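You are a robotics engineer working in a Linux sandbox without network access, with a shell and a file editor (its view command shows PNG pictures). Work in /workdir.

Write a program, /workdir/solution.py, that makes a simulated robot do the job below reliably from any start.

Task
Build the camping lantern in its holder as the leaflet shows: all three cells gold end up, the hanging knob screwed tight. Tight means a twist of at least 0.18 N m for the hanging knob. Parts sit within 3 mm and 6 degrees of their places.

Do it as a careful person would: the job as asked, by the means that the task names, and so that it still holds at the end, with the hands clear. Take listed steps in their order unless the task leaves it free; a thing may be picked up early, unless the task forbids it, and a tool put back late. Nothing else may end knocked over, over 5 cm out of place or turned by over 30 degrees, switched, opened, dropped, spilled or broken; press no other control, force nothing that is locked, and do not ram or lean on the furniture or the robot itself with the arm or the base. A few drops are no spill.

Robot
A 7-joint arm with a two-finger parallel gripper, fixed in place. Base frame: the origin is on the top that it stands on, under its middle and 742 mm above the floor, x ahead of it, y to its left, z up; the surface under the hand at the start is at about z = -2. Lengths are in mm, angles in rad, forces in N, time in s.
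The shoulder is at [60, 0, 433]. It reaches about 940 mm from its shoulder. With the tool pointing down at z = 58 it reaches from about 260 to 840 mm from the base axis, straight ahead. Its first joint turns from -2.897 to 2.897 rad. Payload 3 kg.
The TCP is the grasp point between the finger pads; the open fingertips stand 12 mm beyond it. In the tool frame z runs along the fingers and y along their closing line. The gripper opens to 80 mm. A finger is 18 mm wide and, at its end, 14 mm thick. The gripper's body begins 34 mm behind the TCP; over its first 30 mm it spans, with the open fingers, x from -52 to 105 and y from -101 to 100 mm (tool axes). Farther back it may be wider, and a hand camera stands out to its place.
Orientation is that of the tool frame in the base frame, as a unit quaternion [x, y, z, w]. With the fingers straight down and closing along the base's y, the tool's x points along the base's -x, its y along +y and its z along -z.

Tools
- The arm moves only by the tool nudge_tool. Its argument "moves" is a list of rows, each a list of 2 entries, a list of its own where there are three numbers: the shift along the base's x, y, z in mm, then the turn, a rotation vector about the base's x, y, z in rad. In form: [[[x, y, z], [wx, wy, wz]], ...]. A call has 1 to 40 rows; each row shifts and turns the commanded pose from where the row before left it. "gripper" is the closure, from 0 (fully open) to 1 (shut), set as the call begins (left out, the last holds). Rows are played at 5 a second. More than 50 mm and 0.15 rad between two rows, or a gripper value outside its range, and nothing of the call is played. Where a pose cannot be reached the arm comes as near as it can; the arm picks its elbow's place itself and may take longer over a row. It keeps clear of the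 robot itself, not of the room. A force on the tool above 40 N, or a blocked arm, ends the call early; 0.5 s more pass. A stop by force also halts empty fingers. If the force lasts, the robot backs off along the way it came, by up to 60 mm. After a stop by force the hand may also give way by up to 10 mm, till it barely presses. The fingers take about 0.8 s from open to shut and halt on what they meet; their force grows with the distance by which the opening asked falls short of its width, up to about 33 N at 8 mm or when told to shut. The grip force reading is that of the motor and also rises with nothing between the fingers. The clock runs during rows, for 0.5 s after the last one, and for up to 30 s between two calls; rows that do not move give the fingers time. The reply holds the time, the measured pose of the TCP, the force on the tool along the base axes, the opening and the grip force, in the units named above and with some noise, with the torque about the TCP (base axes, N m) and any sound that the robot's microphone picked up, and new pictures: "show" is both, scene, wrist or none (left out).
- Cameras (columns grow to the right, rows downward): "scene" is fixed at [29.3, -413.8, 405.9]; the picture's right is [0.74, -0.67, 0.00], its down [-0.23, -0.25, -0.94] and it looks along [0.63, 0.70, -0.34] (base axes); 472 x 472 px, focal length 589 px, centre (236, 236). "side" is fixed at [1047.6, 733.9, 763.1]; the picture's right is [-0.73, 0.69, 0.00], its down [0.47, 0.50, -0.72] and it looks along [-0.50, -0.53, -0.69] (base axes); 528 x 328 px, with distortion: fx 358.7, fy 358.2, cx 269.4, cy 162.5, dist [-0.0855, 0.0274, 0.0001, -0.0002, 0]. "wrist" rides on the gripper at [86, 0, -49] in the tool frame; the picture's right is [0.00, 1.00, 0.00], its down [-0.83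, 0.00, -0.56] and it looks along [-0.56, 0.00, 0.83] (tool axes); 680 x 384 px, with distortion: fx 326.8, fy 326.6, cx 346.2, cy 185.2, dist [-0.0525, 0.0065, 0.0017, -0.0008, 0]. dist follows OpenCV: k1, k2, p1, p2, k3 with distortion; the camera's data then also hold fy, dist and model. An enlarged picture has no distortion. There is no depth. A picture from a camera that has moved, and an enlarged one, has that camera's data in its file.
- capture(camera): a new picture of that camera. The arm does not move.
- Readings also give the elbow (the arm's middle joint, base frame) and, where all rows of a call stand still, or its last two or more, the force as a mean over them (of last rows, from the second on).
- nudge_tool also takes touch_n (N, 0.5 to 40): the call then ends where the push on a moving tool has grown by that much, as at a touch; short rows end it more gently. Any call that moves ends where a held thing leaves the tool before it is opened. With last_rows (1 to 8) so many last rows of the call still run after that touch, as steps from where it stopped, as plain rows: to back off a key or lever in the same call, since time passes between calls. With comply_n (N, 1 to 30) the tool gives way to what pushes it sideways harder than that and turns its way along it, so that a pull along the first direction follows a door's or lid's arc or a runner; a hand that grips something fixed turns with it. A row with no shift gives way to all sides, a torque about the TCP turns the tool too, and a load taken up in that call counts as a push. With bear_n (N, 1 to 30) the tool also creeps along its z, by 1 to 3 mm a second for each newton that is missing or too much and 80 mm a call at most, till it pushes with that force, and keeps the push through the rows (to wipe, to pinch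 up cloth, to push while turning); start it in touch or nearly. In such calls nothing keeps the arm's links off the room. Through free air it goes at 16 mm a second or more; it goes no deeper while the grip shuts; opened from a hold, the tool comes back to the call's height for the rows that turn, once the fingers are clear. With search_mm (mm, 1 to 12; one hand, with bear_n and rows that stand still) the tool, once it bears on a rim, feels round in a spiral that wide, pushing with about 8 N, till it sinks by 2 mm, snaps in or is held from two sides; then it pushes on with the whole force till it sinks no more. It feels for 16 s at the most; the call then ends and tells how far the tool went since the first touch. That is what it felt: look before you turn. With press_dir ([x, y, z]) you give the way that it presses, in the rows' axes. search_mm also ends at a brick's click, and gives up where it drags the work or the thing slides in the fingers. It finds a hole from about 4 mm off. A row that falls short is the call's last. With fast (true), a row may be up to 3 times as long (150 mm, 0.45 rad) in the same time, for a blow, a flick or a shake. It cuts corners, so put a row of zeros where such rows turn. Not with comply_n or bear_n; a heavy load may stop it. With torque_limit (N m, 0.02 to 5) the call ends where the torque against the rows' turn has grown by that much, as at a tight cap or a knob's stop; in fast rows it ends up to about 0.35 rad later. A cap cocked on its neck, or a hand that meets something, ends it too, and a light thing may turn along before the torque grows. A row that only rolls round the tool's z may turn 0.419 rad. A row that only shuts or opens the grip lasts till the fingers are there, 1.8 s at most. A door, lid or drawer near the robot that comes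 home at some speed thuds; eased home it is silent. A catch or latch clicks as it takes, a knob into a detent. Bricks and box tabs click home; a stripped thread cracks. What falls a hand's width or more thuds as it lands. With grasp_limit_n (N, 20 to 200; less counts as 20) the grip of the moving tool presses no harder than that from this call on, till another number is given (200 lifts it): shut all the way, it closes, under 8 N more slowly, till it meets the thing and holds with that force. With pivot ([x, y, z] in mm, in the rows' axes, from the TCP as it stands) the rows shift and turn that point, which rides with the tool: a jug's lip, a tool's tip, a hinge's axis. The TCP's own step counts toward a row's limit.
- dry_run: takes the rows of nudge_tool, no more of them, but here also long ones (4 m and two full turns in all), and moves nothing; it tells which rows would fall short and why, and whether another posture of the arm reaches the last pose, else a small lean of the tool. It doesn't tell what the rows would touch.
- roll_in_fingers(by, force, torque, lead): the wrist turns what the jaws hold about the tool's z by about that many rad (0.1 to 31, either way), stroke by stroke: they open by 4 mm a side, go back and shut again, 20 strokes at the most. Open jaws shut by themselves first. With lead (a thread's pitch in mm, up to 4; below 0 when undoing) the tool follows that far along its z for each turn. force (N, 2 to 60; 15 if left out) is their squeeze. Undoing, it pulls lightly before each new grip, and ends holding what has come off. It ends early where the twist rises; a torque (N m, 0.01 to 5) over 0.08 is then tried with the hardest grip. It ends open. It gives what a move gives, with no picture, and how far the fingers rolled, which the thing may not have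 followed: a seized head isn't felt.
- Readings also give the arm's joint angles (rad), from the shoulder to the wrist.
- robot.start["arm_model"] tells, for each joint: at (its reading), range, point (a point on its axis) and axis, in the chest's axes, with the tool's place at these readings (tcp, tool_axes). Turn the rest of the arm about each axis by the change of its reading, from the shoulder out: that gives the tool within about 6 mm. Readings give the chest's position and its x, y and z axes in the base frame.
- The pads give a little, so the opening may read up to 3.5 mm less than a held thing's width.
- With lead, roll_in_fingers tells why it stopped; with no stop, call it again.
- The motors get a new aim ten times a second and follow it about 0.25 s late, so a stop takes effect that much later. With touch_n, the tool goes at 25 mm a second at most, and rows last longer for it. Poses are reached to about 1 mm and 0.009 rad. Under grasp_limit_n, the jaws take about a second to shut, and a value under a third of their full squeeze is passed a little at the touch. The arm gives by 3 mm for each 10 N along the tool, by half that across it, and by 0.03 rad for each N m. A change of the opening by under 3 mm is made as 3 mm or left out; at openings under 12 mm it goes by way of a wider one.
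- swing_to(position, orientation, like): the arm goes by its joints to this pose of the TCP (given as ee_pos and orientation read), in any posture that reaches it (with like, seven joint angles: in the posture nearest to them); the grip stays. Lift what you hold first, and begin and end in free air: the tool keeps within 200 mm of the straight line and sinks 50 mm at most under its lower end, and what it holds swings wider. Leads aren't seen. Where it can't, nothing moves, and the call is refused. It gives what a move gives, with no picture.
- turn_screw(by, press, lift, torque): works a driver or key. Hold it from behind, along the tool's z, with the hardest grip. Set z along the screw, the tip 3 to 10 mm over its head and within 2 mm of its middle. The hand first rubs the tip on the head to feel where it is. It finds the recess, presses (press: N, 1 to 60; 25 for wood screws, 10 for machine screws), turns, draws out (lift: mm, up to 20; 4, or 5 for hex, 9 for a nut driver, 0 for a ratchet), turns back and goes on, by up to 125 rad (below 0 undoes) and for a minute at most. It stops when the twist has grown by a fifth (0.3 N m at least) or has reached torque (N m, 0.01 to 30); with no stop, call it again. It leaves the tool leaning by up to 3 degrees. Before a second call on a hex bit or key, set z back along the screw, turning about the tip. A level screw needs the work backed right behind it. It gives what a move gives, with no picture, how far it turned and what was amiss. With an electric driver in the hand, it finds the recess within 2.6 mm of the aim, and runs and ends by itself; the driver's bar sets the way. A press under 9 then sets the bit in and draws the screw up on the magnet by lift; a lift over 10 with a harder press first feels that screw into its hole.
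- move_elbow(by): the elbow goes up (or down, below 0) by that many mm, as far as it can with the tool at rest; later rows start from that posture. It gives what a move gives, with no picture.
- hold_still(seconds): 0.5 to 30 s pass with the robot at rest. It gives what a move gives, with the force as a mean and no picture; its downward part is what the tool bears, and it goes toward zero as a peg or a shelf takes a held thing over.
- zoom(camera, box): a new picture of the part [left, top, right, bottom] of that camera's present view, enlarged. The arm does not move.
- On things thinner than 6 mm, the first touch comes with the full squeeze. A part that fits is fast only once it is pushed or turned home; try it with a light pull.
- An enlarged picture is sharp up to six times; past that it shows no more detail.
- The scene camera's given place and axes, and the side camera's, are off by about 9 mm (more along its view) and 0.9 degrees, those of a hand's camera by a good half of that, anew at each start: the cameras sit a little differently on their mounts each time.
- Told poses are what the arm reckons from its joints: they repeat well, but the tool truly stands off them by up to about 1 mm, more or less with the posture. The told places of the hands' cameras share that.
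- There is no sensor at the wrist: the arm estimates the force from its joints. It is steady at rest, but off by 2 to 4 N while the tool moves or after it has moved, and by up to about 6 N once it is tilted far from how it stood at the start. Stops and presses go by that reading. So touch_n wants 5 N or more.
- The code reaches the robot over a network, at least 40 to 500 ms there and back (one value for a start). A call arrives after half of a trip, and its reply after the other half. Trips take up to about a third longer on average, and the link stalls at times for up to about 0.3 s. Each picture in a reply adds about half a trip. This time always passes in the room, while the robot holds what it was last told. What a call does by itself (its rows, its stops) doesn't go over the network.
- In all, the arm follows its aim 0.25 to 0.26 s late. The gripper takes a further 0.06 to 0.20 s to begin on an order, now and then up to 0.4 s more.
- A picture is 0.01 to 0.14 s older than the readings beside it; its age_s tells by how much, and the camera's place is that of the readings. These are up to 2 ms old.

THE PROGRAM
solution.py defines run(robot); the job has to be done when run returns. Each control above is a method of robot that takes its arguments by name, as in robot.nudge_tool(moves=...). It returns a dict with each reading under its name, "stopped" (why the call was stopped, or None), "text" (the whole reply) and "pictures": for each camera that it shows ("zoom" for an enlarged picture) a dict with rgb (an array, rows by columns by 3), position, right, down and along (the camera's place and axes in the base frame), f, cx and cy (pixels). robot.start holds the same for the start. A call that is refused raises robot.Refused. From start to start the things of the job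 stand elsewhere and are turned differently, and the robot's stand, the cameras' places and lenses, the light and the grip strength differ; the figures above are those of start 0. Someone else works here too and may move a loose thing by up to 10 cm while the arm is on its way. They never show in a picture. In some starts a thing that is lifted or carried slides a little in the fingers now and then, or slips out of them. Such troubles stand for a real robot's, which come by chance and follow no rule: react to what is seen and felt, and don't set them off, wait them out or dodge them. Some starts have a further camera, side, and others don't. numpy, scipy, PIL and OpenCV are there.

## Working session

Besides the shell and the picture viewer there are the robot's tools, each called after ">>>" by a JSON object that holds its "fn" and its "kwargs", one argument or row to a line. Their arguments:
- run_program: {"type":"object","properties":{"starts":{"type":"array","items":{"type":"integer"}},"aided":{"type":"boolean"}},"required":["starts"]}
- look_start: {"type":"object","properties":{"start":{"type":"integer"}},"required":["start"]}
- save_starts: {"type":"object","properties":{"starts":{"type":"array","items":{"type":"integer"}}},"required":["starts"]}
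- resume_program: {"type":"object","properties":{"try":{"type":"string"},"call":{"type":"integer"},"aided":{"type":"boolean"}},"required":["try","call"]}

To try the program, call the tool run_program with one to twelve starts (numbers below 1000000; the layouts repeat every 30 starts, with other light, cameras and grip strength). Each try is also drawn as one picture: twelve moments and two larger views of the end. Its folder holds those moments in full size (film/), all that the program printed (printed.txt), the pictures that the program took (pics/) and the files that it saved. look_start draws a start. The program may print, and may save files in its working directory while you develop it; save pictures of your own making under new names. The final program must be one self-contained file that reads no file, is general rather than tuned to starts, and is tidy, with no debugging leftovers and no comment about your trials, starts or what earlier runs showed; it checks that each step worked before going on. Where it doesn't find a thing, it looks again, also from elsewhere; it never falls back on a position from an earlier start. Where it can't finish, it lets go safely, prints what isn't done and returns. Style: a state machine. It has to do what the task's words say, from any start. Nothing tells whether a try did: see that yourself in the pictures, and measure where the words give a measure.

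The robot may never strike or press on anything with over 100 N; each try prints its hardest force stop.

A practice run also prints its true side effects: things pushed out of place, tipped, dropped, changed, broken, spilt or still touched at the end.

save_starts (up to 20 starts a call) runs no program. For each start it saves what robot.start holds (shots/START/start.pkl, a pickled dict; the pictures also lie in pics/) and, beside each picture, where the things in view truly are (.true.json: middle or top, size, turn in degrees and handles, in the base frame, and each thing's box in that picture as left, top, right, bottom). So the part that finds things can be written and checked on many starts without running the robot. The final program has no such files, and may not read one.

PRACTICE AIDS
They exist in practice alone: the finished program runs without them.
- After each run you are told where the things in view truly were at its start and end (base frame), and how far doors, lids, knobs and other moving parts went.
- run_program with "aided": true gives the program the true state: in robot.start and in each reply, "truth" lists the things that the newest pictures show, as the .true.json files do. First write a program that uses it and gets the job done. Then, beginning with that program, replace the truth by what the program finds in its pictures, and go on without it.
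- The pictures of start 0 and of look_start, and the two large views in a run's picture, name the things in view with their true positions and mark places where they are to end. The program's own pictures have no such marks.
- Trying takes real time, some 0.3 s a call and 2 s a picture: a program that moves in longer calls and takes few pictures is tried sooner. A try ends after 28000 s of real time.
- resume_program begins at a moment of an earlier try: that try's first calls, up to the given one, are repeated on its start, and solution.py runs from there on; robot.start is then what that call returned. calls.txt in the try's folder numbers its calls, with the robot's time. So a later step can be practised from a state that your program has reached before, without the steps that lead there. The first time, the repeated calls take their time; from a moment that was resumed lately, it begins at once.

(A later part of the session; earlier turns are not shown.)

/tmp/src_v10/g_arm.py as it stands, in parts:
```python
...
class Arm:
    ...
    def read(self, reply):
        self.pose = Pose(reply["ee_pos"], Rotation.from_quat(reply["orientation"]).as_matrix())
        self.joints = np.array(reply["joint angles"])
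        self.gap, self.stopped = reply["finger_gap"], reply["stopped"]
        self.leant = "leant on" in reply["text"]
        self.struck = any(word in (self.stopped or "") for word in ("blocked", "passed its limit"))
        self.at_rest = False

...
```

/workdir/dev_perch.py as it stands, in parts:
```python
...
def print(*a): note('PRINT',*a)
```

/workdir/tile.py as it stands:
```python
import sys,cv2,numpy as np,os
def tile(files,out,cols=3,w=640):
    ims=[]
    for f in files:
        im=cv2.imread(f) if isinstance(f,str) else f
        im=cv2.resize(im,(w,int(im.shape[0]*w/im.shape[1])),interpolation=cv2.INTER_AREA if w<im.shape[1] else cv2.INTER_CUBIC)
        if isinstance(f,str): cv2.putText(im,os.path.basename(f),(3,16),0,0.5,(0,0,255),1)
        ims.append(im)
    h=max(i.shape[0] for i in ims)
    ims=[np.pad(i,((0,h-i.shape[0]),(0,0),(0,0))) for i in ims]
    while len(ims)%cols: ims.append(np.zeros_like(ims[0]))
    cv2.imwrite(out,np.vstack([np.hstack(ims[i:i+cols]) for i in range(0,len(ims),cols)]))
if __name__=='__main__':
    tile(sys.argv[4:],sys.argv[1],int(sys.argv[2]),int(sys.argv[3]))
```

View /tmp/t.png

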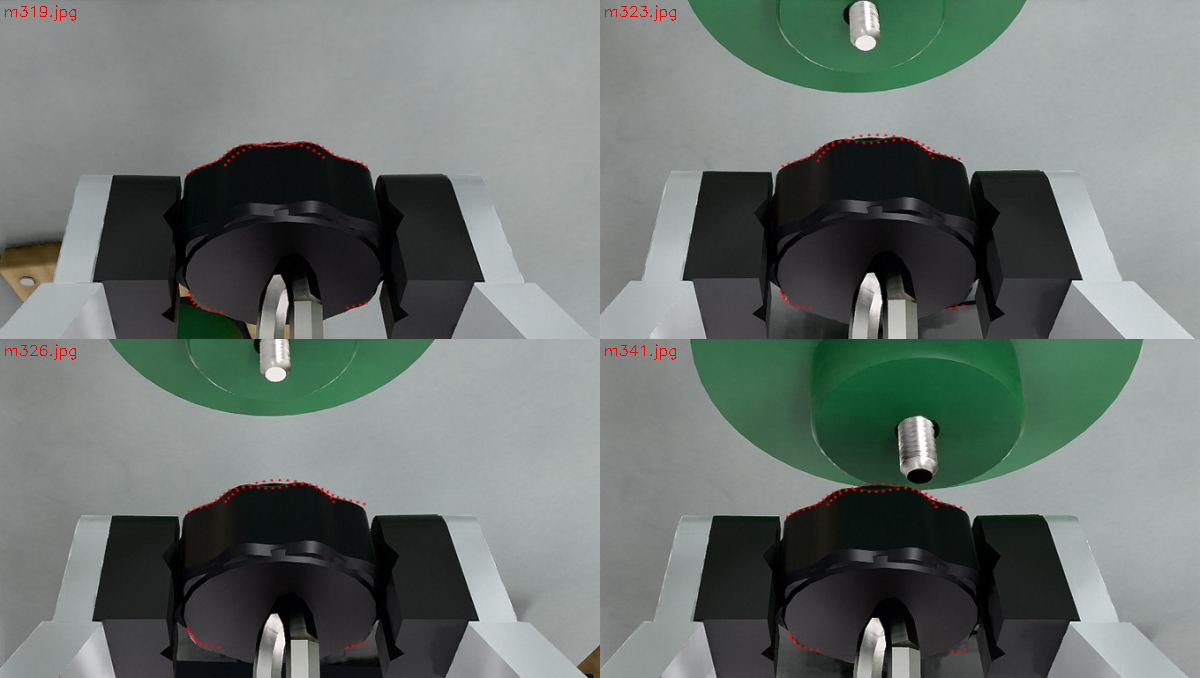

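```bash
cd /workdir && cat > t_slide.py <<'EOF'
import re,glob,collections,numpy as np
S=collections.defaultdict(list); ev=[]
for f in sorted(glob.glob('runs/0[2-5]*/log.txt')):
    if int(f[5:8])<23: continue
    L=open(f).read().split('\n')
    for i,l in enumerate(L):
        if 'hold steady' in l:
            st=float(l.split()[-1]); j=i+1; sl=[]
            while 'hold slid' in L[j]: sl.append(float(L[j].split()[-1])); j+=1
            m=re.match(r'\s+see (\d+) ([a-z ]+) \[.*up\) \[(.*?)\] tilt \[(.*?)\] m([\d.]+)',L[j])
            if not m: continue
            d=np.array(m[3].split(),float); t=np.array(m[4].split(),float)
            S[m[2]].append((st,np.linalg.norm(d),max(sl or [0])-st,float(m[5])))
            if float(m[5])>st+0.01:
                nxt=[x.strip()[:60] for x in L[j:j+40] if re.search('DOWN|SEARCH|TROUBLE|SETDOWN',x)][:2]
                ev.append((m[2],f[5:-8],m[1],st,sl,d,t,nxt))
for k,v in S.items():
    v=np.array(v); print(k,len(v),'steady pct',np.percentile(v[:,0],[1,5,25,50,90]).round(2),'moved',np.percentile(v[v[:,3]<=v[:,0]+0.01,1],[50,90,99]).round(2))
for e in sorted(ev,key=lambda e:(e[0],e[3])): print(*e)
EOF
python3 t_slide.py | cut -c1-230; grep -n "^KNOB" -A6 src/c_*; grep -n "def best_fit" -B32 -A14 src/d_*
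```

```text
cell 1456 steady pct [0.65 0.8  0.9  0.94 1.  ] moved [0.23 1.17 3.04]
lamp deck 3681 steady pct [0.4  0.5  0.5  0.81 1.  ] moved [0.57 1.16 1.29]
diffuser tube 298 steady pct [0.57 0.64 0.79 0.89 0.96] moved [0.26 0.99 2.66]
globe 336 steady pct [0.66 0.78 0.86 0.93 1.  ] moved [0.19 0.92 2.67]
hood 200 steady pct [0.78 0.89 0.95 0.97 1.  ] moved [0.33 1.14 3.21]
hanging knob 440 steady pct [0.56 0.7  0.81 0.86 1.  ] moved [0.58 1.26 3.04]
cell 044_start8 114 0.26 [0.92] [-0.36  1.   -4.16] [-0.45 -0.01] ['TROUBLE the cell is not in its place']
cell 036_start85 87 0.29 [0.96] [-1.49 -0.23 -3.74] [ 0.87 -0.17] ['DOWN cell [ 0.63 -0.17  0.69]']
cell 042_start28 95 0.31 [0.98] [ 6.52 -0.16 -3.39] [-5.92 -0.01] ['TROUBLE the cell is not in its place']
cell 023_start43 104 0.42 [0.99] [-0.43  0.13 -3.7 ] [0.29 0.18] ['DOWN cell [-0.28  0.27 32.13]', 'SEARCH cell [-0.56 -0.5  -0.2 ]']
cell 043_start20 180 0.49 [0.99] [ 3.48 -1.01 -3.53] [-3.71 -0.31] ['SETDOWN cell [425.61 326.36  58.82] 0.77']
cell 041_start2 349 0.54 [0.82] [-0.68  0.2  -0.31] [36.02  2.28] ['SETDOWN cell [-28.87 626.47  52.46] 0.56', 'TROUBLE the cell is no longer where it was']
cell 044_start8 472 0.54 [0.83] [-1.39 -1.02 -1.37] [53.27 11.31] ['SETDOWN cell [483.25 543.02  55.25] 1.06']
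cell 036_start86 324 0.61 [0.9] [-2.71  0.01  0.42] [ 3.32 -0.01] ['SETDOWN cell [371.19 315.32  44.41] 1.91']
cell 037_start99 255 0.62 [0.74, 1.0] [-1.62 -0.11 -0.81] [ 1.91 -0.19] []
cell 032_start64 98 0.63 [1.0] [ 4.37  0.02 -0.6 ] [-4.7  -0.21] ['DOWN cell [-0.69  0.41  0.71]']
cell 040_start19 139 0.63 [0.96] [-1.13 -0.86 -1.38] [56.52 -0.2 ] ['SETDOWN cell [615.42 273.76  51.62] 2.19']
cell 041_start2 211 0.64 [0.65, 0.82] [22.77  2.26 -3.84] [-13.56   0.08] ['SETDOWN cell [-39.52 622.91  47.58] 4.25']
cell 044_start25 474 0.64 [0.94] [1.49 0.41 2.29] [-11.12   1.37] ['SETDOWN cell [620.84  70.68  41.74] 0.65', 'TROUBLE the cell is no longer where it was']
cell 042_start2 292 0.66 [0.67, 0.82] [ -1.26   2.09 -12.71] [-5.703e+01  4.000e-02] ['SETDOWN cell [-57.99 433.39  38.85] 3.25']
cell 042_start2 230 0.7 [0.8] [-1.22  0.52 -0.65] [57.27  1.69] ['DOWN cell [-0.43  0.15 33.76]', 'DOWN cell [-0.2   0.45 33.77]']
cell 041_start16 293 0.71 [0.87] [1.19 0.02 0.4 ] [-2.33  0.1 ] ['DOWN cell [-0.71  0.62  4.8 ]']
cell 041_start25 232 0.71 [1.0] [-0.67 -0.29  1.81] [ 6.78 -6.  ] ['TROUBLE the cell is not in its place']
cell 042_start28 460 0.71 [0.98] [ 0.82 -0.14 -4.85] [-5.000e-02  5.728e+01] ['SETDOWN cell [333.35 453.13  25.38] 6.12']
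cell 042_start7 348 0.71 [1.0] [ 4.15 -0.04 -2.06] [-4.39 -0.03] ['TROUBLE the cell is not in its place']
cell 039_start28 245 0.73 [0.92] [0.34 0.32 0.51] [ 53.98 -10.39] ['SETDOWN cell [308.44 471.11  46.41] 1.13']
cell 039_start3 208 0.73 [0.99] [-0.91  0.07  0.72] [56.12 -0.85] ['SETDOWN cell [242.77 505.23  51.57] 0.73', 'TROUBLE the way down is not free (stopped in row 13: the hel']
cell 044_start4 148 0.73 [0.96] [-0.04  0.16  0.19] [17.71 24.2 ] ['SETDOWN cell [509.68 -11.76  54.8 ] 0.86', 'TROUBLE the cell is no longer where it was']
cell 040_start25 259 0.77 [0.95] [ 3.48  0.14 -0.94] [-5.54  0.29] ['SETDOWN cell [625.66 109.19  42.01] 5.61', 'TROUBLE the cell is no longer where it was']
cell 040_start25 254 0.78 [0.88] [-1.26 -0.76 -3.22] [-57.03  -0.54] ['SETDOWN cell [617.11  73.9   41.44] 5.46', 'SETDOWN cell [625.66 109.19  42.01] 5.61']
cell 040_start29 246 0.78 [0.98] [-1.46 -0.09 -3.07] [-0.46 57.28] ['SETDOWN cell [354.08 489.37  20.82] 0.68']
cell 042_start19 427 0.79 [0.89] [0.16 0.3  0.54] [-57.29  -0.53] ['SETDOWN cell [614.89 277.25  48.58] 2.9']
cell 024_start45 154 0.81 [0.97] [ 0.3   0.91 -1.29] [-5.728e+01 -2.000e-02] ['SETDOWN cell [297.08 358.72  43.17] 0.82']
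cell 044_start8 171 0.83 [0.99] [ 0.99 -0.08  0.48] [-35.19   0.69] ['SETDOWN cell [476.48 549.56  51.97] 0.88']
cell 044_start20 366 0.85 [0.94] [-0.76  0.6   0.23] [ 0.6 -1.2] []
cell 042_start7 238 0.86 [0.96] [1.02 0.48 0.31] [-1.81 -1.36] ['DOWN cell [-0.37  0.34 31.21]', 'DOWN cell [-0.07  0.24  2.31]']
cell 036_start94 181 0.87 [0.99] [ 0.08 -0.61 -0.  ] [-0.14  1.49] ['DOWN cell [ 0.32 -1.34 31.45]', 'SEARCH cell [-1.12 -2.43 -0.4 ]']
cell 043_start12 305 0.87 [0.97] [0.61 0.07 0.16] [-1.71 -0.39] ['DOWN cell [-1.07  0.61 31.21]', 'DOWN cell [-1.33 -0.15  3.62]']
cell 042_start19 431 0.89 [0.99] [-0.48 -0.07  0.37] [0.78 0.03] []
cell 032_start67 215 0.9 [0.98] [ 2.81 -0.11 -1.42] [-3.17 -0.2 ] ['DOWN cell [0.34 0.19 1.08]']
diffuser tube 046_start128 214 0.52 [0.85] [ 0.39 -0.41  0.28] [-0.49 -2.9 ] ['DOWN diffuser tube [-0.45  1.24 67.14]', 'DOWN diffuser tube [-0.25  0.34 -0.06]']
diffuser tube 024_start45 272 0.61 [0.93] [ 0.03  0.35 -5.51] [ 0.63 -0.12] ['DOWN diffuser tube [ 0.7   0.65 -0.14]']
diffuser tube 053_start128 223 0.62 [0.91] [ 0.18 -0.77  0.21] [-0.2  -1.77] ['DOWN diffuser tube [-0.23  0.25 -0.13]']
diffuser tube 046_start94 289 0.64 [0.76] [ 0.8   0.54 -2.44] [2.43 1.61] ['DOWN diffuser tube [ 0.77  0.13 -1.79]']
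diffuser tube 047_start128 240 0.64 [0.87] [ 0.11 -1.29 -0.39] [-0.1  -1.54] ['DOWN diffuser tube [-0.32  0.22 -0.65]']
diffuser tube 037_start98 266 0.73 [0.89] [ 3.86 -1.04 -0.92] [-5.73e+01 -4.00e-02] ['SETDOWN diffuser tube [222.28 637.19  70.25] 0.66']
diffuser tube 037_start99 340 0.75 [0.84] [ 0.99  0.1  -1.27] [-1.49 -0.34] ['DOWN diffuser tube [ 0.31  0.22 -1.08]']
globe 046_start128 245 0.28 [0.91] [ 0.12 -3.17 -0.05] [-0.53 -0.54] ['DOWN globe [0.53 0.91 5.12]', 'DOWN globe [0.23 0.21 5.02]']
globe 024_start39 394 0.33 [0.83] [-1.53 -0.03 -4.95] [ 0.35 -0.35] ['DOWN globe [0.65 1.16 0.4 ]']
globe 023_start46 198 0.47 [0.95] [ 0.22 -0.12 -5.96] [ 0.17 -0.1 ] ['DOWN globe [-0.08 -0.78 -0.09]']
globe 023_start32 185 0.64 [0.81] [ 0.45 -0.64  4.66] [-0.64  0.02] ['DOWN globe [0.09 0.52 0.26]']
globe 023_start33 220 0.71 [0.82] [ 0.   -0.02 -3.96] [-0.37  0.02] ['DOWN globe [ 0.78  0.58 -0.43]']
globe 024_start39 178 0.77 [0.88] [0.14 0.68 0.14] [ 2.32 -1.03] ['SETDOWN globe [ 15.98 434.27  62.75] 0.33', 'SETDOWN globe [ 18.27 435.44  63.03] 0.2']
globe 036_start94 287 0.82 [0.9] [ 1.25  1.5  -4.01] [ 0.43 -0.38] ['DOWN globe [ 0.67 -0.22 -1.27]']
globe 036_start94 292 0.84 [0.96] [-0.84  0.18  2.23] [-0.87  0.75] ['DOWN globe [ 0.67 -0.22 -1.27]']
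globe 024_start39 181 0.87 [0.98] [ 0.42 -0.07  0.26] [-3.02  0.93] ['SETDOWN globe [ 18.27 435.44  63.03] 0.2']
hanging knob 029_start41 257 0.48 [0.67, 0.83] [-1.57  0.4   3.16] [-53.24   0.6 ] ['SETDOWN hanging knob [448.26  77.72  19.01] 6.63', 'TROUBLE the way down is not free (stopped in row 9: the arm ']
hanging knob 023_start38 272 0.5 [0.83] [12.17  1.14 -6.49] [ 3.3  -0.07] ['SETDOWN hanging knob [136.23 515.28  12.78] 0.07', 'SETDOWN hanging knob [138.05 516.84  11.43] 0.08']
hanging knob 023_start38 291 0.52 [0.79] [ 9.98  0.85 -4.92] [4.94 0.03] ['SETDOWN hanging knob [138.05 516.84  11.43] 0.08']
hanging knob 029_start41 232 0.59 [0.66, 0.81] [-9.97  1.22  0.9 ] [-57.2   -3.19] ['SETDOWN hanging knob [448.54 114.28  16.11] 2.88']
hanging knob 024_start45 346 0.64 [0.75, 0.77] [ 8.2   0.82 -3.15] [ 0.27 -0.91] ['SETDOWN hanging knob [391.54 419.61  19.81] 0.17']
hanging knob 029_start30 152 0.66 [0.56, 0.79] [-1.49 -0.26  2.31] [-34.49  -0.27] ['TROUBLE the hanging knob is no longer where it was']
hanging knob 053_start132 323 0.66 [0.71, 0.76] [-4.52  0.62  2.49] [ 3.93 -1.55] ['DOWN hanging knob [ 0.04  0.52 11.48]', 'DOWN hanging knob [ 0.34  0.42 11.38]']
hanging knob 029_start41 341 0.67 [0.98] [-1.06  0.12 -2.84] [-25.08  -0.39] ['SETDOWN hanging knob [447.46 104.82  20.46] 3.37']
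hanging knob 031_start30 262 0.67 [0.75, 0.85] [ 3.78 -0.02 -7.06] [-55.16   2.14] ['SETDOWN hanging knob [480.3   97.36  14.6 ] 3.93']
hanging knob 023_start38 270 0.68 [0.75, 0.76] [-14.72  -1.01   8.22] [ 5.77 -1.24] ['SETDOWN hanging knob [136.23 515.28  12.78] 0.07']
hanging knob 023_start38 289 0.68 [0.74, 0.8] [-14.6   -1.07   8.06] [ 7.22 -0.9 ] ['SETDOWN hanging knob [138.05 516.84  11.43] 0.08']
hanging knob 031_start30 257 0.69 [0.75, 0.8] [ 0.88 -0.74 -0.66] [-55.13   0.37] ['SETDOWN hanging knob [410.85 275.49  13.11] 7.09']
hanging knob 031_start30 258 0.69 [0.72, 0.86] [ 1.59  1.34 -2.25] [-49.77  -0.97] ['SETDOWN hanging knob [410.85 275.49  13.11] 7.09']
hanging knob 025_start23 218 0.7 [0.89] [ 3.52 -0.93 -1.94] [-54.75   5.52] ['SETDOWN hanging knob [166.24 544.69  22.93] 5.97', 'TROUBLE the hanging knob is no longer where it was']
hanging knob 029_start58 337 0.71 [0.86] [-1.17  0.59 -0.15] [-48.2    1.61] ['SETDOWN hanging knob [469.04 551.36  13.4 ] 2.38', 'TROUBLE a swing ended early (the held thing left the tool; t']
hanging knob 024_start49 243 0.74 [0.84] [-1.98  0.73  1.51] [ 1.48 -1.03] ['DOWN hanging knob [ 0.49  0.38 10.13]', 'SEARCH hanging knob [0.   0.3  6.04]']
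hanging knob 029_start51 355 0.75 [1.0] [ 1.38 -0.57 -2.76] [-36.2   -2.83] ['TROUBLE the way down is not free (stopped in row 10: the arm']
hanging knob 031_start35 185 0.75 [0.85] [-2.36 -1.42  1.5 ] [1.03 0.84] ['SETDOWN hanging knob [472.74 -13.66  16.4 ] 0.65']
hanging knob 031_start30 353 0.76 [0.85] [ 1.24  0.17 -0.47] [-2.32  0.18] ['SETDOWN hanging knob [481.46  95.78  12.55] 0.34']
hanging knob 026_start8 277 0.78 [0.89] [-1.94 -0.13  1.41] [-37.62   1.06] ['SETDOWN hanging knob [324.47 663.15  17.09] 0.42', 'SETDOWN hanging knob [324.44 662.72  17.3 ] 0.38']
hanging knob 053_start132 544 0.8 [0.93] [-0.43  0.06  3.47] [46.42 -3.86] ['SETDOWN hanging knob [562.6  -70.31  23.65] 5.85']
hanging knob 031_start30 178 0.9 [1.0] [ 1.86 -0.73 -0.09] [-52.42   1.48] ['SETDOWN hanging knob [452.27 135.74  12.72] 5.93']
hanging knob 031_start30 181 0.9 [1.0] [ 0.64 -0.67 -0.14] [-56.58  -4.64] ['SETDOWN hanging knob [479.78  97.53  14.27] 3.1']
hanging knob 029_start51 337 0.92 [1.0] [ 1.38 -0.57 -2.71] [-36.13  -3.07] ['TROUBLE the way down is not free (stopped in row 10: the arm', 'SETDOWN hanging knob [563.51 -23.84  13.18] 17.55']
hanging knob 029_start51 346 0.92 [1.0] [ 1.36 -0.58 -2.78] [-35.85  -2.83] ['TROUBLE the way down is not free (stopped in row 10: the arm', 'SETDOWN hanging knob [563.51 -23.84  13.18] 18.03']
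hood 036_start85 283 0.15 [0.96] [ 0.24 -0.01 -6.1 ] [-0.42  0.11] ['DOWN hood [ 0.47  0.2  -0.12]']
hood 024_start52 314 0.62 [0.95] [ 2.21  0.05 -2.93] [-4.23 -0.36] ['DOWN hood [ 0.03 -1.13  0.2 ]']
lamp deck 032_start64 229 0.36 [0.95] [-0.28  0.32 -5.57] [0.29 0.06] ['SETDOWN lamp deck [454.26  -2.29  91.03] 0.25', 'TROUBLE the lamp deck is no longer where it was']
lamp deck 025_start8 116 0.38 [1.0] [ 0.12 -0.07  6.64] [57.1   0.07] ['SETDOWN lamp deck [ 91.26 462.49  45.96] 0.2', 'TROUBLE the lamp deck did not come to rest on the table']
lamp deck 025_start1 182 0.4 [0.4, 0.92] [  1.52  -4.16 -15.01] [56.57 -0.3 ] ['SETDOWN lamp deck [588.88 361.23  45.25] 0.86', 'TROUBLE the lamp deck did not come to rest on the table']
lamp deck 025_start1 200 0.4 [0.4, 1.0] [  1.5   -4.24 -14.93] [56.57 -0.31] ['SETDOWN lamp deck [588.88 361.23  45.25] 0.86', 'TROUBLE the lamp deck did not come to rest on the table']
lamp deck 025_start1 214 0.4 [0.4, 1.0] [  1.61  -4.18 -15.47] [56.52 -0.3 ] ['TROUBLE the lamp deck did not come to rest on the table', 'SETDOWN lamp deck [588.88 361.23  45.25] 0.86']
lamp deck 025_start1 224 0.4 [0.4, 1.0] [  1.42  -4.24 -14.34] [56.62 -0.32] ['SETDOWN lamp deck [588.88 361.23  45.25] 0.86', 'TROUBLE the lamp deck did not come to rest on the table']
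lamp deck 025_start1 304 0.4 [0.4, 1.0] [  1.46  -4.22 -14.53] [56.6  -0.31] ['TROUBLE the lamp deck did not come to rest on the table', 'SETDOWN lamp deck [588.88 361.23  45.25] 0.86']
lamp deck 025_start1 322 0.4 [0.4, 1.0] [  1.43  -4.3  -14.36] [56.63 -0.31] ['TROUBLE the lamp deck did not come to rest on the table', 'SETDOWN lamp deck [588.88 361.23  45.25] 0.86']
lamp deck 037_start106 185 0.47 [0.84] [-5.91 -0.28 -0.36] [4.   0.25] ['DOWN lamp deck [0.18 0.27 0.02]']
lamp deck 025_start8 3164 0.49 [1.0] [3.75 0.1  8.65] [56.79  0.14] ['SETDOWN lamp deck [ 97.31 462.45  53.1 ] 0.23', 'TROUBLE the lamp deck did not come to rest on the table']
lamp deck 025_start1 422 0.5 [0.4, 0.83] [  1.73  -3.87 -15.39] [56.52 -0.29] ['SETDOWN lamp deck [588.88 361.23  45.25] 0.86', 'TROUBLE the lamp deck did not come to rest on the table']
lamp deck 025_start1 428 0.5 [0.4, 1.0] [  1.49  -4.15 -14.63] [56.58 -0.31] ['SETDOWN lamp deck [588.88 361.23  45.25] 0.86', 'TROUBLE the lamp deck did not come to rest on the table']
lamp deck 025_start1 496 0.5 [0.4, 0.83] [  1.69  -3.97 -14.92] [56.58 -0.29] ['TROUBLE the lamp deck did not come to rest on the table', 'SETDOWN lamp deck [588.88 361.23  45.25] 0.86']
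lamp deck 025_start1 520 0.5 [0.4, 1.0] [  1.54  -4.17 -14.4 ] [56.61 -0.31] ['TROUBLE the lamp deck did not come to rest on the table', 'SETDOWN lamp deck [588.88 361.23  45.25] 0.86']
lamp deck 025_start8 1702 0.57 [1.0] [ 0.32 -0.07  8.12] [57.05  0.09] ['TROUBLE the lamp deck did not come to rest on the table', 'SETDOWN lamp deck [ 91.61 462.49  48.43] 0.2']
lamp deck 025_start8 2630 0.59 [1.0] [ 0.34 -0.11  7.67] [56.99  0.09] ['SETDOWN lamp deck [ 91.92 462.56  48.23] 0.2', 'TROUBLE the lamp deck did not come to rest on the table']
lamp deck 025_start8 2648 0.59 [1.0] [ 0.34 -0.09  7.46] [56.99  0.09] ['SETDOWN lamp deck [ 91.92 462.56  48.23] 0.2', 'TROUBLE the lamp deck did not come to rest on the table']
lamp deck 025_start8 2650 0.59 [1.0] [ 0.34 -0.11  7.36] [57.    0.09] ['TROUBLE the lamp deck did not come to rest on the table', 'SETDOWN lamp deck [ 91.92 462.56  48.23] 0.2']
lamp deck 025_start8 2656 0.59 [1.0] [ 0.37 -0.12  7.75] [56.97  0.09] ['TROUBLE the lamp deck did not come to rest on the table', 'SETDOWN lamp deck [ 91.92 462.56  48.23] 0.2']
lamp deck 025_start8 1640 0.6 [1.0] [ 0.31 -0.08  8.07] [57.05  0.09] ['SETDOWN lamp deck [ 91.61 462.49  48.43] 0.2', 'TROUBLE the lamp deck did not come to rest on the table']
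lamp deck 025_start8 1642 0.6 [1.0] [ 0.29 -0.05  7.91] [57.06  0.09] ['TROUBLE the lamp deck did not come to rest on the table', 'SETDOWN lamp deck [ 91.61 462.49  48.43] 0.2']
lamp deck 025_start8 1676 0.6 [1.0] [ 0.3  -0.06  7.96] [57.06  0.09] ['SETDOWN lamp deck [ 91.61 462.49  48.43] 0.2', 'TROUBLE the lamp deck did not come to rest on the table']
lamp deck 025_start8 1682 0.6 [1.0] [ 0.3  -0.05  7.99] [57.06  0.09] ['SETDOWN lamp deck [ 91.61 462.49  48.43] 0.2', 'TROUBLE the lamp deck did not come to rest on the table']
lamp deck 025_start8 1694 0.6 [1.0] [ 0.29 -0.05  7.9 ] [57.06  0.09] ['SETDOWN lamp deck [ 91.61 462.49  48.43] 0.2', 'TROUBLE the lamp deck did not come to rest on the table']
lamp deck 025_start8 1714 0.6 [1.0] [ 0.34 -0.07  8.22] [57.04  0.09] ['TROUBLE the lamp deck did not come to rest on the table', 'SETDOWN lamp deck [ 91.61 462.49  48.43] 0.2']
lamp deck 025_start8 266 0.61 [1.0] [ 0.46 -0.08  6.72] [57.02  0.08] ['SETDOWN lamp deck [ 91.27 462.5   45.94] 0.2', 'TROUBLE the lamp deck did not come to rest on the table']
lamp deck 025_start8 400 0.61 [1.0] [ 0.53 -0.06  6.99] [57.    0.08] ['TROUBLE the lamp deck did not come to rest on the table', 'SETDOWN lamp deck [ 91.27 462.5   45.94] 0.2']
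< truncated lines 111-1057 >
...amp deck 025_start8 2794 0.85 [1.0] [ 0.19 -0.03  6.56] [57.15  0.07] ['TROUBLE the lamp deck did not come to rest on the table', 'SETDOWN lamp deck [ 91.97 462.5   49.53] 0.2']
lamp deck 025_start8 2804 0.85 [1.0] [ 0.15 -0.05  6.24] [57.14  0.08] ['SETDOWN lamp deck [ 91.97 462.52  49.42] 0.2', 'TROUBLE the lamp deck did not come to rest on the table']
lamp deck 025_start8 2990 0.85 [0.97] [ 0.14 -0.3   1.96] [57.26  0.15] ['SETDOWN lamp deck [ 91.73 462.64  49.98] 0.2', 'TROUBLE the lamp deck did not come to rest on the table']
lamp deck 025_start8 3044 0.85 [1.0] [ 0.34 -0.16  5.98] [57.17  0.08] ['SETDOWN lamp deck [ 91.73 462.64  49.98] 0.2', 'TROUBLE the lamp deck did not come to rest on the table']
lamp deck 046_start128 185 0.85 [0.95] [ 0.01 -2.59  0.11] [-0.06 -1.2 ] ['DOWN lamp deck [0.13 1.52 0.2 ]']
lamp deck 047_start128 211 0.85 [0.96] [ 0.08 -2.02 -0.25] [ 0.05 -0.89] ['DOWN lamp deck [ 0.42  0.66 -0.13]']
lamp deck 053_start128 195 0.85 [0.96] [-0.16 -1.37  0.12] [ 0.01 -0.7 ] ['DOWN lamp deck [ 0.42  0.4  -0.2 ]']
lamp deck 025_start8 680 0.86 [1.0] [ 0.14 -0.04  6.03] [57.18  0.06] ['SETDOWN lamp deck [ 91.53 462.49  48.38] 0.2', 'TROUBLE the lamp deck did not come to rest on the table']
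lamp deck 025_start8 682 0.86 [1.0] [ 0.13 -0.03  5.96] [5.718e+01 5.000e-02] ['TROUBLE the lamp deck did not come to rest on the table', 'SETDOWN lamp deck [ 91.53 462.49  48.38] 0.2']
lamp deck 025_start8 706 0.86 [1.0] [ 0.22 -0.11  6.28] [5.719e+01 5.000e-02] ['TROUBLE the lamp deck did not come to rest on the table', 'SETDOWN lamp deck [ 91.45 462.54  48.92] 0.2']
lamp deck 025_start8 710 0.86 [1.0] [ 0.21 -0.1   6.29] [5.719e+01 5.000e-02] ['SETDOWN lamp deck [ 91.45 462.54  48.92] 0.2', 'TROUBLE the lamp deck did not come to rest on the table']
lamp deck 025_start8 712 0.86 [1.0] [ 0.21 -0.1   6.24] [5.719e+01 4.000e-02] ['TROUBLE the lamp deck did not come to rest on the table', 'SETDOWN lamp deck [ 91.45 462.54  48.92] 0.2']
lamp deck 025_start8 776 0.86 [1.0] [ 0.22 -0.09  6.44] [57.19  0.06] ['SETDOWN lamp deck [ 91.45 462.54  48.92] 0.2', 'TROUBLE the lamp deck did not come to rest on the table']
lamp deck 025_start8 3046 0.86 [1.0] [ 0.33 -0.17  5.91] [57.17  0.07] ['TROUBLE the lamp deck did not come to rest on the table', 'SETDOWN lamp deck [ 91.73 462.64  49.98] 0.2']
lamp deck 025_start8 1982 0.87 [1.0] [ 0.1  -0.06  5.87] [57.15  0.07] ['SETDOWN lamp deck [ 91.87 462.51  48.35] 0.2', 'TROUBLE the lamp deck did not come to rest on the table']
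lamp deck 025_start8 2174 0.87 [1.0] [ 0.06 -0.04  5.2 ] [57.18  0.07] ['SETDOWN lamp deck [ 91.94 462.5   48.47] 0.2', 'TROUBLE the lamp deck did not come to rest on the table']
lamp deck 025_start8 106 0.88 [0.97] [-1.23 -1.27 -0.88] [52.3  -0.06] ['SETDOWN lamp deck [ 91.12 461.23  46.71] 0.24', 'TROUBLE the lamp deck did not come to rest on the table']
lamp deck 025_start8 592 0.88 [1.0] [ 0.1  -0.06  2.76] [5.728e+01 4.000e-02] ['TROUBLE the lamp deck did not come to rest on the table', 'SETDOWN lamp deck [ 91.44 462.5   48.65] 0.2']
lamp deck 025_start8 704 0.88 [1.0] [ 0.19 -0.09  6.02] [5.72e+01 5.00e-02] ['SETDOWN lamp deck [ 91.45 462.54  48.92] 0.2', 'TROUBLE the lamp deck did not come to rest on the table']
lamp deck 025_start8 764 0.88 [1.0] [ 0.2  -0.1   6.02] [5.72e+01 5.00e-02] ['SETDOWN lamp deck [ 91.45 462.54  48.92] 0.2', 'TROUBLE the lamp deck did not come to rest on the table']
lamp deck 025_start8 766 0.88 [1.0] [ 0.19 -0.11  5.95] [5.72e+01 4.00e-02] ['TROUBLE the lamp deck did not come to rest on the table', 'SETDOWN lamp deck [ 91.45 462.54  48.92] 0.2']
lamp deck 025_start8 778 0.88 [1.0] [ 0.21 -0.1   6.34] [57.19  0.06] ['TROUBLE the lamp deck did not come to rest on the table', 'SETDOWN lamp deck [ 91.45 462.54  48.92] 0.2']
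lamp deck 025_start8 982 0.88 [1.0] [ 0.2  -0.07  4.89] [5.724e+01 5.000e-02] ['TROUBLE the lamp deck did not come to rest on the table', 'SETDOWN lamp deck [ 91.45 462.54  48.92] 0.2']
lamp deck 025_start8 2062 0.88 [1.0] [ 0.29 -0.1   7.13] [57.15  0.08] ['TROUBLE the lamp deck did not come to rest on the table', 'SETDOWN lamp deck [ 91.72 462.54  49.48] 0.2']
lamp deck 025_start8 2066 0.88 [1.0] [ 0.27 -0.1   7.05] [57.15  0.08] ['SETDOWN lamp deck [ 91.72 462.54  49.48] 0.2', 'TROUBLE the lamp deck did not come to rest on the table']
lamp deck 025_start8 2068 0.88 [1.0] [ 0.27 -0.11  6.91] [57.15  0.07] ['TROUBLE the lamp deck did not come to rest on the table', 'SETDOWN lamp deck [ 91.72 462.54  49.48] 0.2']
lamp deck 025_start8 2080 0.88 [1.0] [ 0.29 -0.1   7.32] [57.13  0.08] ['TROUBLE the lamp deck did not come to rest on the table', 'SETDOWN lamp deck [ 91.72 462.54  49.48] 0.2']
lamp deck 025_start8 2192 0.88 [1.0] [ 0.22 -0.05  6.59] [57.17  0.07] ['SETDOWN lamp deck [ 91.78 462.5   49.68] 0.2', 'TROUBLE the lamp deck did not come to rest on the table']
lamp deck 025_start8 2200 0.88 [1.0] [ 0.23 -0.05  6.84] [57.15  0.08] ['TROUBLE the lamp deck did not come to rest on the table', 'SETDOWN lamp deck [ 91.78 462.5   49.68] 0.2']
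lamp deck 025_start8 2246 0.88 [1.0] [ 0.32 -0.13  6.49] [57.16  0.07] ['SETDOWN lamp deck [ 91.7  462.59  49.32] 0.2', 'TROUBLE the lamp deck did not come to rest on the table']
lamp deck 025_start8 2254 0.88 [1.0] [ 0.34 -0.12  6.8 ] [57.14  0.07] ['TROUBLE the lamp deck did not come to rest on the table', 'SETDOWN lamp deck [ 91.7  462.59  49.32] 0.2']
lamp deck 025_start8 2332 0.88 [1.0] [ 0.17 -0.08  4.56] [57.25  0.06] ['TROUBLE the lamp deck did not come to rest on the table', 'SETDOWN lamp deck [ 91.71 462.55  50.11] 0.2']
lamp deck 025_start8 2888 0.88 [1.0] [ 0.08 -0.04  4.55] [57.21  0.07] ['SETDOWN lamp deck [ 91.97 462.52  49.42] 0.2', 'TROUBLE the lamp deck did not come to rest on the table']
lamp deck 025_start8 1214 0.89 [1.0] [ 0.05 -0.04  2.76] [57.28  0.06] ['SETDOWN lamp deck [ 91.61 462.49  48.43] 0.2', 'TROUBLE the lamp deck did not come to rest on the table']
lamp deck 025_start8 1216 0.89 [1.0] [ 0.06 -0.01  3.05] [5.727e+01 5.000e-02] ['TROUBLE the lamp deck did not come to rest on the table', 'SETDOWN lamp deck [ 91.61 462.49  48.43] 0.2']
lamp deck 025_start8 1852 0.89 [1.0] [ 0.12 -0.03  3.33] [57.27  0.06] ['TROUBLE the lamp deck did not come to rest on the table', 'SETDOWN lamp deck [ 91.61 462.49  48.43] 0.2']
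lamp deck 025_start8 1928 0.89 [1.0] [ 0.1  -0.01  4.78] [57.24  0.06] ['SETDOWN lamp deck [ 91.67 462.48  48.83] 0.2', 'TROUBLE the lamp deck did not come to rest on the table']
lamp deck 025_start8 1930 0.89 [0.97] [ 0.1  -0.    4.64] [57.24  0.06] ['TROUBLE the lamp deck did not come to rest on the table', 'SETDOWN lamp deck [ 91.67 462.48  48.83] 0.2']
lamp deck 025_start8 1976 0.89 [0.97] [0.06 0.03 1.72] [5.729e+01 4.000e-02] ['SETDOWN lamp deck [ 91.87 462.52  48.34] 0.2', 'TROUBLE the lamp deck did not come to rest on the table']
lamp deck 025_start8 3158 0.89 [1.0] [0.08 0.03 6.24] [57.21  0.14] ['SETDOWN lamp deck [ 92.24 462.37  51.22] 0.17', 'TROUBLE the lamp deck did not come to rest on the table']
lamp deck 025_start8 3160 0.89 [1.0] [0.09 0.01 6.26] [57.21  0.15] ['TROUBLE the lamp deck did not come to rest on the table', 'SETDOWN lamp deck [ 97.31 462.45  53.1 ] 0.23']
lamp deck 025_start8 3754 0.89 [1.0] [ 0.45 -0.13  4.6 ] [57.15  0.09] ['SETDOWN lamp deck [100.11 462.5   55.53] 0.26', 'TROUBLE the lamp deck did not come to rest on the table']
lamp deck 025_start8 584 0.9 [1.0] [ 0.3  -0.29  4.36] [5.724e+01 4.000e-02] ['SETDOWN lamp deck [ 91.26 462.75  48.13] 0.2', 'TROUBLE the lamp deck did not come to rest on the table']
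lamp deck 025_start8 586 0.9 [1.0] [ 0.3  -0.28  4.37] [5.724e+01 4.000e-02] ['TROUBLE the lamp deck did not come to rest on the table', 'SETDOWN lamp deck [ 91.44 462.5   48.65] 0.2']
lamp deck 025_start8 596 0.9 [1.0] [ 0.18 -0.08  6.06] [57.19  0.06] ['SETDOWN lamp deck [ 91.44 462.5   48.65] 0.2', 'TROUBLE the lamp deck did not come to rest on the table']
lamp deck 025_start8 2176 0.9 [1.0] [ 0.05 -0.03  5.07] [57.18  0.06] ['TROUBLE the lamp deck did not come to rest on the table', 'SETDOWN lamp deck [ 91.76 462.57  49.25] 0.2']
lamp deck 025_start8 2248 0.9 [1.0] [ 0.3  -0.12  6.27] [57.16  0.07] ['TROUBLE the lamp deck did not come to rest on the table', 'SETDOWN lamp deck [ 91.7  462.59  49.32] 0.2']
lamp deck 025_start8 2420 0.9 [1.0] [ 0.22 -0.05  2.73] [5.729e+01 5.000e-02] ['SETDOWN lamp deck [ 91.71 462.55  50.11] 0.2', 'TROUBLE the lamp deck did not come to rest on the table']
lamp deck 025_start8 2422 0.9 [1.0] [ 0.22 -0.07  2.7 ] [5.729e+01 4.000e-02] ['TROUBLE the lamp deck did not come to rest on the table', 'SETDOWN lamp deck [ 91.71 462.55  50.11] 0.2']
lamp deck 025_start8 2846 0.9 [1.0] [ 0.04 -0.02  2.02] [5.728e+01 5.000e-02] ['SETDOWN lamp deck [ 91.97 462.52  49.42] 0.2', 'TROUBLE the lamp deck did not come to rest on the table']
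lamp deck 025_start8 2848 0.9 [1.0] [ 0.04 -0.01  2.14] [5.728e+01 5.000e-02] ['TROUBLE the lamp deck did not come to rest on the table', 'SETDOWN lamp deck [ 91.97 462.52  49.42] 0.2']
lamp deck 025_start8 3761 0.9 [1.0] [ 0.05 -0.01  8.05] [56.99  0.18] ['SETDOWN lamp deck [100.11 462.49  55.55] 0.26', 'TROUBLE the lamp deck did not come to rest on the table']
lamp deck 025_start8 3763 0.9 [1.0] [ 0.06 -0.02  8.1 ] [56.98  0.19] ['TROUBLE the lamp deck did not come to rest on the table', 'SETDOWN lamp deck [100.11 462.49  55.55] 0.26']
lamp deck 025_start8 3767 0.9 [1.0] [ 0.07 -0.02  8.11] [56.97  0.18] ['SETDOWN lamp deck [100.11 462.49  55.55] 0.26', 'TROUBLE the lamp deck did not come to rest on the table']
lamp deck 025_start8 3769 0.9 [1.0] [ 0.04 -0.01  7.68] [57.01  0.18] ['TROUBLE the lamp deck did not come to rest on the table', 'SETDOWN lamp deck [100.11 462.49  55.55] 0.26']
lamp deck 025_start8 3773 0.9 [1.0] [ 0.07 -0.03  8.17] [56.97  0.18] ['SETDOWN lamp deck [100.11 462.49  55.55] 0.26', 'TROUBLE the lamp deck did not come to rest on the table']
lamp deck 025_start8 3775 0.9 [1.0] [ 0.03 -0.01  7.48] [57.02  0.18] ['TROUBLE the lamp deck did not come to rest on the table']
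lamp deck 025_start8 3779 0.9 [1.0] [ 0.08 -0.02  8.26] [56.96  0.18] []
lamp deck 025_start8 700 0.91 [1.0] [ 0.15 -0.08  4.2 ] [5.726e+01 4.000e-02] ['TROUBLE the lamp deck did not come to rest on the table', 'SETDOWN lamp deck [ 91.45 462.54  48.92] 0.2']
lamp deck 025_start8 758 0.91 [1.0] [ 0.16 -0.08  4.89] [5.724e+01 5.000e-02] ['SETDOWN lamp deck [ 91.45 462.54  48.92] 0.2', 'TROUBLE the lamp deck did not come to rest on the table']
lamp deck 025_start8 760 0.91 [1.0] [ 0.16 -0.08  4.98] [5.724e+01 5.000e-02] ['TROUBLE the lamp deck did not come to rest on the table', 'SETDOWN lamp deck [ 91.45 462.54  48.92] 0.2']
lamp deck 025_start8 770 0.91 [1.0] [ 0.15 -0.09  4.01] [5.727e+01 4.000e-02] ['SETDOWN lamp deck [ 91.45 462.54  48.92] 0.2', 'TROUBLE the lamp deck did not come to rest on the table']
lamp deck 025_start8 772 0.91 [1.0] [ 0.15 -0.09  4.02] [5.727e+01 4.000e-02] ['TROUBLE the lamp deck did not come to rest on the table', 'SETDOWN lamp deck [ 91.45 462.54  48.92] 0.2']
lamp deck 025_start8 980 0.91 [1.0] [ 0.19 -0.1   4.74] [5.725e+01 5.000e-02] ['SETDOWN lamp deck [ 91.45 462.54  48.92] 0.2', 'TROUBLE the lamp deck did not come to rest on the table']
lamp deck 025_start8 1142 0.91 [1.0] [ 0.08 -0.05  3.95] [57.25  0.06] ['SETDOWN lamp deck [ 91.61 462.49  48.43] 0.2', 'TROUBLE the lamp deck did not come to rest on the table']
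lamp deck 025_start8 1144 0.91 [1.0] [ 0.08 -0.05  4.12] [57.25  0.06] ['TROUBLE the lamp deck did not come to rest on the table', 'SETDOWN lamp deck [ 91.61 462.49  48.43] 0.2']
lamp deck 025_start8 1850 0.91 [1.0] [ 0.11 -0.03  3.34] [5.727e+01 5.000e-02] ['SETDOWN lamp deck [ 91.61 462.49  48.43] 0.2', 'TROUBLE the lamp deck did not come to rest on the table']
lamp deck 025_start27 349 0.92 [1.0] [ 0.15 -0.08  9.41] [5.679e+01 1.000e-02] ['SETDOWN lamp deck [405.83 355.71  47.9 ] 1.24', 'TROUBLE the lamp deck did not come to rest on the table']
182:KNOB = Kind("hanging knob", [(9, 0, 5), (14.7, 5, 16), (9, 16, 34)],
183-            [Rim(8.9, 0.1, SHADE, -1, 48), Wall(8.9, 1.5, 4, SHADE, 4),
184-             Rim(15.3, 5.4, SHADE, -1, 100, lobes=10, swell=0.6), Wall(15.75, 7, 13, SHADE, 6),
185-             Rim(15.35, 14.9, DARK, 1, 100, lobes=10, swell=0.6)],
186-            folds=10, face=(12, 16, -GREEN, -0.6),
187-            width=30.5, grip=4, lean=0, entry=ROD_HEIGHT, seat=166, falls=(0.7, np.pi / 2, 2.1),
188-            leans=(-0.25, 0.25), short=7.5)
133-                                     weighted @ (offset / noise) - 4 * x / spread)
134-        x = x + change * spread
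135-    good = (np.abs(offset / noise - slopes @ change) < 3) & (strength > 0.3)
136-    return Fit(x, good.sum() / max(len(good), 10), len(good) / max(trace.expected, 1))
137-
138-
139-def fit_pose(view, shape, pose, spread, frame=None):
140-    """The pose near the given one at which the shape shows, and how well it does.
141-
142-    It may be off by `spread`: three shifts and three turns in that frame (else level, at its middle).
143-    """
144-    middle = pose(shape.height / 2 * UP)
145-    frame = frame or Pose(middle)
146-    spread = np.array(spread, float)
147-    rims = frame.inverse()(pose([edge.z * UP for edge in shape.edges if isinstance(edge, Rim)]))
148-    swing = np.linalg.norm(np.cross(spread[3:], rims), axis=1).max()
149-    reach = np.linalg.norm([*(1.2 * spread[:3]), 1.5 * swing, 1.5])
150-    free, spread = np.eye(6)[spread > 0], spread[spread > 0]
151-
152-    def moved(x):
153-        return frame @ small_pose(x @ free) @ frame.inverse() @ pose
154-
155-    def place(x, seen_by):
156-        return seen_by.pose.inverse() @ moved(x)
157-
158-    x = np.zeros(len(spread))
159-    for share in (1, 0.3):
160-        x = align(view, shape, place, x, share * spread, share * reach)
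161-    fit = refine(view, shape, place, x, spread)
162-    return moved(fit.x), fit
163-
164-
165:def best_fit(view, shape, poses, spread, frame=None):
166-    """The best of the fits from those poses, with the shape turned in any way about its axis."""
167-    spins = np.arange(0, 2 * np.pi / shape.folds, 0.21) if shape.folds else [0]
168-    spread = [*spread[:5], max(spread[5], 0.13 * (shape.folds > 0))]
169-    return max((fit_pose(view, shape, pose.spun(spin), spread, frame) for pose in poses for spin in spins),
170-               key=lambda fitted: fitted[1].match)
171-
172-
173-def stereo_fit(views, shape, poses, spread):
174-    """The best fit in one of the views, with its depth from another; and the lesser of the two matches."""
175-    fits = []
176-    for view in views:
177-        pose, fit = best_fit(view, shape, poses, spread)
178-        middle = pose(shape.height / 2 * UP)
179-        sight = Pose(middle, aligning(UP, unit(view.pose.p - middle)))
```

```bash
cd /workdir && sed -n 1,125p src/c_*
```

```text
# ---------------------------------------------------------------- the parts

# Colour keys: weights of red, green and blue that fall by about 1 across an edge, going outward.
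GREEN = np.array([-1, 1, 0]) / 25
NAVY = np.array([-1, -0.6, 0.6]) / 55
GOLD = np.array([1, 0, -1]) / 70
IVORY = np.array([1.15, 0.15, -0.85]) / 16
GLASS = np.array([-1, 0.2, 0.95]) / 7
DARK = -np.ones(3) / 150
SHADE = -np.ones(3) / 60

FULL_GAP = 80.0
PAD_MIDDLE, PAD_HALF = 3.0, 9.0     # a pad's middle beyond the TCP, and half its side
BASE_HEIGHT, BASE_RADIUS = 54.0, 40.0
WELL_RADIUS, WELL_OFFSET = 13.55, 21.0
ROD_HEIGHT, ROD_RADIUS = 175.0, 3.0
HOLDER = [(70, 70, 13), (57, 57, 24)]       # half widths and height of its board and of its fences


@dataclass
class Rim:
    """A circular edge: where a wall's upper `end` (+1) or lower end (-1) is outlined, or a hole (0)."""
    radius: float
    z: float
    key: np.ndarray
    end: int = 0
    count: int = 72
    centre: tuple = (0.0, 0.0, 0.0)
    lobes: int = 0
    swell: float = 0.0
    chamfer: float = 0.0

    def trace(self, eye):
        angle = np.arange(self.count) * 2 * np.pi / self.count
        out = heading(angle)
        radius = self.radius + self.swell * np.cos(self.lobes * angle)
        slope = -self.swell * self.lobes * np.sin(self.lobes * angle) / self.radius
        points = self.centre + radius[:, None] * out + self.z * UP
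        along = unit(np.cross(UP, out) + slope[:, None] * out)
        facing, over = ((eye - points) * out).sum(axis=1), eye[2] - self.z
        inner = (facing + self.end * over) * facing > 0
        points -= self.chamfer * np.where(inner[:, None], out, self.end * UP)
        keep = self.shows(facing, over)
        return points[keep], along[keep], out[keep] + self.end * UP

    def shows(self, facing, over):
        return self.end * facing * over <= 0


class Band(Rim):
    """A line round a wall, where the wall faces the eye."""

    def shows(self, facing, over):
        return facing >= 0


@dataclass
class Wall:
    """The two silhouette lines of a cylinder."""
    radius: float
    low: float
    high: float
    key: np.ndarray
    count: int = 16

    def trace(self, eye):
        distance = np.hypot(eye[0], eye[1])
        if distance < self.radius + 0.12 * abs(eye[2]):
            return (np.zeros((0, 3)),) * 3
        out = heading(bearing(eye) + np.repeat([1, -1], self.count) * np.arccos(self.radius / distance))
        z = np.tile(np.linspace(self.low, self.high, self.count), 2)
        return self.radius * out + z[:, None] * UP, np.tile(UP, (len(z), 1)), out


@dataclass(eq=False)
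class Shape:
    """A thing as upright cylinders (radius, low, high) and the edges that show in a picture."""
    name: str
    solids: list
    edges: list
    folds: int          # how often its outline repeats round its axis; 0 for a round thing

    @property
    def radius(self):
        return max(solid[0] for solid in self.solids)

    @property
    def height(self):
        return max(solid[2] for solid in self.solids)

    def hulls(self, margin):
        """For each of the cylinders, points that enclose it."""
        return [np.vstack([(radius + margin) * heading(AZIMUTHS) + z * UP for z in (low - margin, high + margin)])
                for radius, low, high in self.solids]

    def outline(self, eye):
        """Points, tangents, outward directions and colour keys, as seen from `eye`."""
        traces = [edge.trace(eye) for edge in self.edges]
        points, along, out = (np.vstack(column) for column in zip(*traces))
        keys = np.repeat([edge.key for edge in self.edges], [len(trace[0]) for trace in traces], axis=0)
        seen = ~hidden(points, eye, self.solids)
        if self is KNOB:    # black before black makes no edge
            seen &= ~hidden(points, 2 * points - eye, self.solids)
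        return points[seen], along[seen], out[seen], keys[seen]


@dataclass(eq=False)
class Kind(Shape):
    """A kind of loose part; its origin is the middle of its underside."""
    face: tuple         # a circle on it (radius, height), a colour key and the least level of that
    width: float        # between the pads
    grip: float         # how far down the fingers come, as a height on the part
    lean: float         # of the hand, when it fits the part
    entry: float        # height of the underside over the table when it meets its guide
    seat: float         # the same, when it is home
    falls: tuple = (np.pi / 2,)     # the tilts at which it comes to lie
    leans: tuple = (-0.8, 1.35)     # the least and the most that the hand may lean to fit it
    press: float = 5.0  # how far under its seat the hand aims it
    short: float = 1.8  # how far over its seat the hand may leave it
    ahead: float = 0.0  # how far its axis lies ahead of the pads' middle

    def held(self, lean):
        """The part's pose in the tool frame, when the hand takes it upright with that lean."""
        R = tool_rotation(0, lean)
        middle = self.grip + PAD_HALF * (np.cos(lean) + abs(np.sin(lean)))
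```

```bash
cd /workdir && cat lib.py | head -30; grep -n "^def hidden" -A16 src/*.py; nproc
```

```text
import os; os.environ['OMP_NUM_THREADS']='1'; os.environ['OPENBLAS_NUM_THREADS']='1'
import pickle,json,glob,re,sys,time
for f in sorted(glob.glob('/workdir/src/*.py')): exec(compile(open(f).read(),f,'exec'))
from tile import tile
np.set_printoptions(suppress=True,precision=2,linewidth=200,legacy='1.25')
def unpack(p,mount=None):
    v=View(p,mount); v.clear=p['clear'].copy(); return v
NAMES={'large cell':CELL,'lamp deck':DECK,'diffuser tube':DIFFUSER,'lantern globe':GLOBE,'lantern hood':HOOD,'hanging knob':KNOB}
def draw(im,v,shape,pose,c=(0,0,255)):
    P=shape.outline((pose.inverse()@v.pose).p)[0]; uv=v.project(pose(P))
    for u in uv[v.shows(uv)]: cv2.circle(im,tuple(np.round(u*16).astype(int).tolist()),10,c,-1,cv2.LINE_AA,4)
    return im
def bgr(v): return v.rgb[:,:,::-1].astype(np.uint8).copy()

def things(s):
    th={}
    for f in glob.glob(f'/workdir/shots/{s%30}/pics/*.true.json'):
        for t in json.load(open(f))['things']: th[(t['name'],tuple(t['centre']))]=t
    return list(th.values())

class FA: pass
def fake_bench(s,base=None,parts=True):
    S=pickle.load(open(f'/workdir/shots/{s%30}/start.pkl','rb')); a=FA(); a.kinematics=Kinematics(S); a.joints=np.array(S['joint angles']); a.failed=[]; a.gap=50; B=Bench(a); T=things(s)
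    b=[t for t in T if t['name']=='lantern base']
    if base is not None: B.base=base
    elif b: b=b[0]; B.base=Pose([*b['centre'][:2],b['foot_top_z'][1]-175],turn(UP*np.radians(b['yaw'])))
    else:
        return None
    z=B.table
    for t in T:
src/c_parts.py:136:def hidden(points, eye, solids, slack=0.9):
src/c_parts.py-137-    """Which of the points have one of the upright cylinders between them and the eye."""
src/c_parts.py-138-    ray = eye - points
src/c_parts.py-139-    rise = np.where(np.abs(ray[:, 2]) < 1e-6, 1e-6, ray[:, 2])
src/c_parts.py-140-    nearest = -(points * ray)[:, :2].sum(axis=1) / np.maximum((ray[:, :2] ** 2).sum(axis=1), 1e-9)
src/c_parts.py-141-    blocked = np.zeros(len(points), bool)
src/c_parts.py-142-    for radius, low, high in solids:
src/c_parts.py-143-        ends = np.sort((np.array([[low + slack], [high - slack]]) - points[:, 2]) / rise, axis=0)
src/c_parts.py-144-        first, last = np.clip(ends, 0, 1)
src/c_parts.py-145-        closest = points + np.clip(nearest, first, last)[:, None] * ray
src/c_parts.py-146-        blocked |= (last > first) & (np.hypot(closest[:, 0], closest[:, 1]) < radius - slack)
src/c_parts.py-147-    return blocked
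src/c_parts.py-148-
src/c_parts.py-149-
src/c_parts.py-150-WELLS = WELL_OFFSET * heading(AZIMUTHS[2::8])
src/c_parts.py-151-
src/c_parts.py-152-BASE = Shape("lantern base", [(BASE_RADIUS, 0, BASE_HEIGHT), (ROD_RADIUS + 1.5, 0, ROD_HEIGHT)],
2
```

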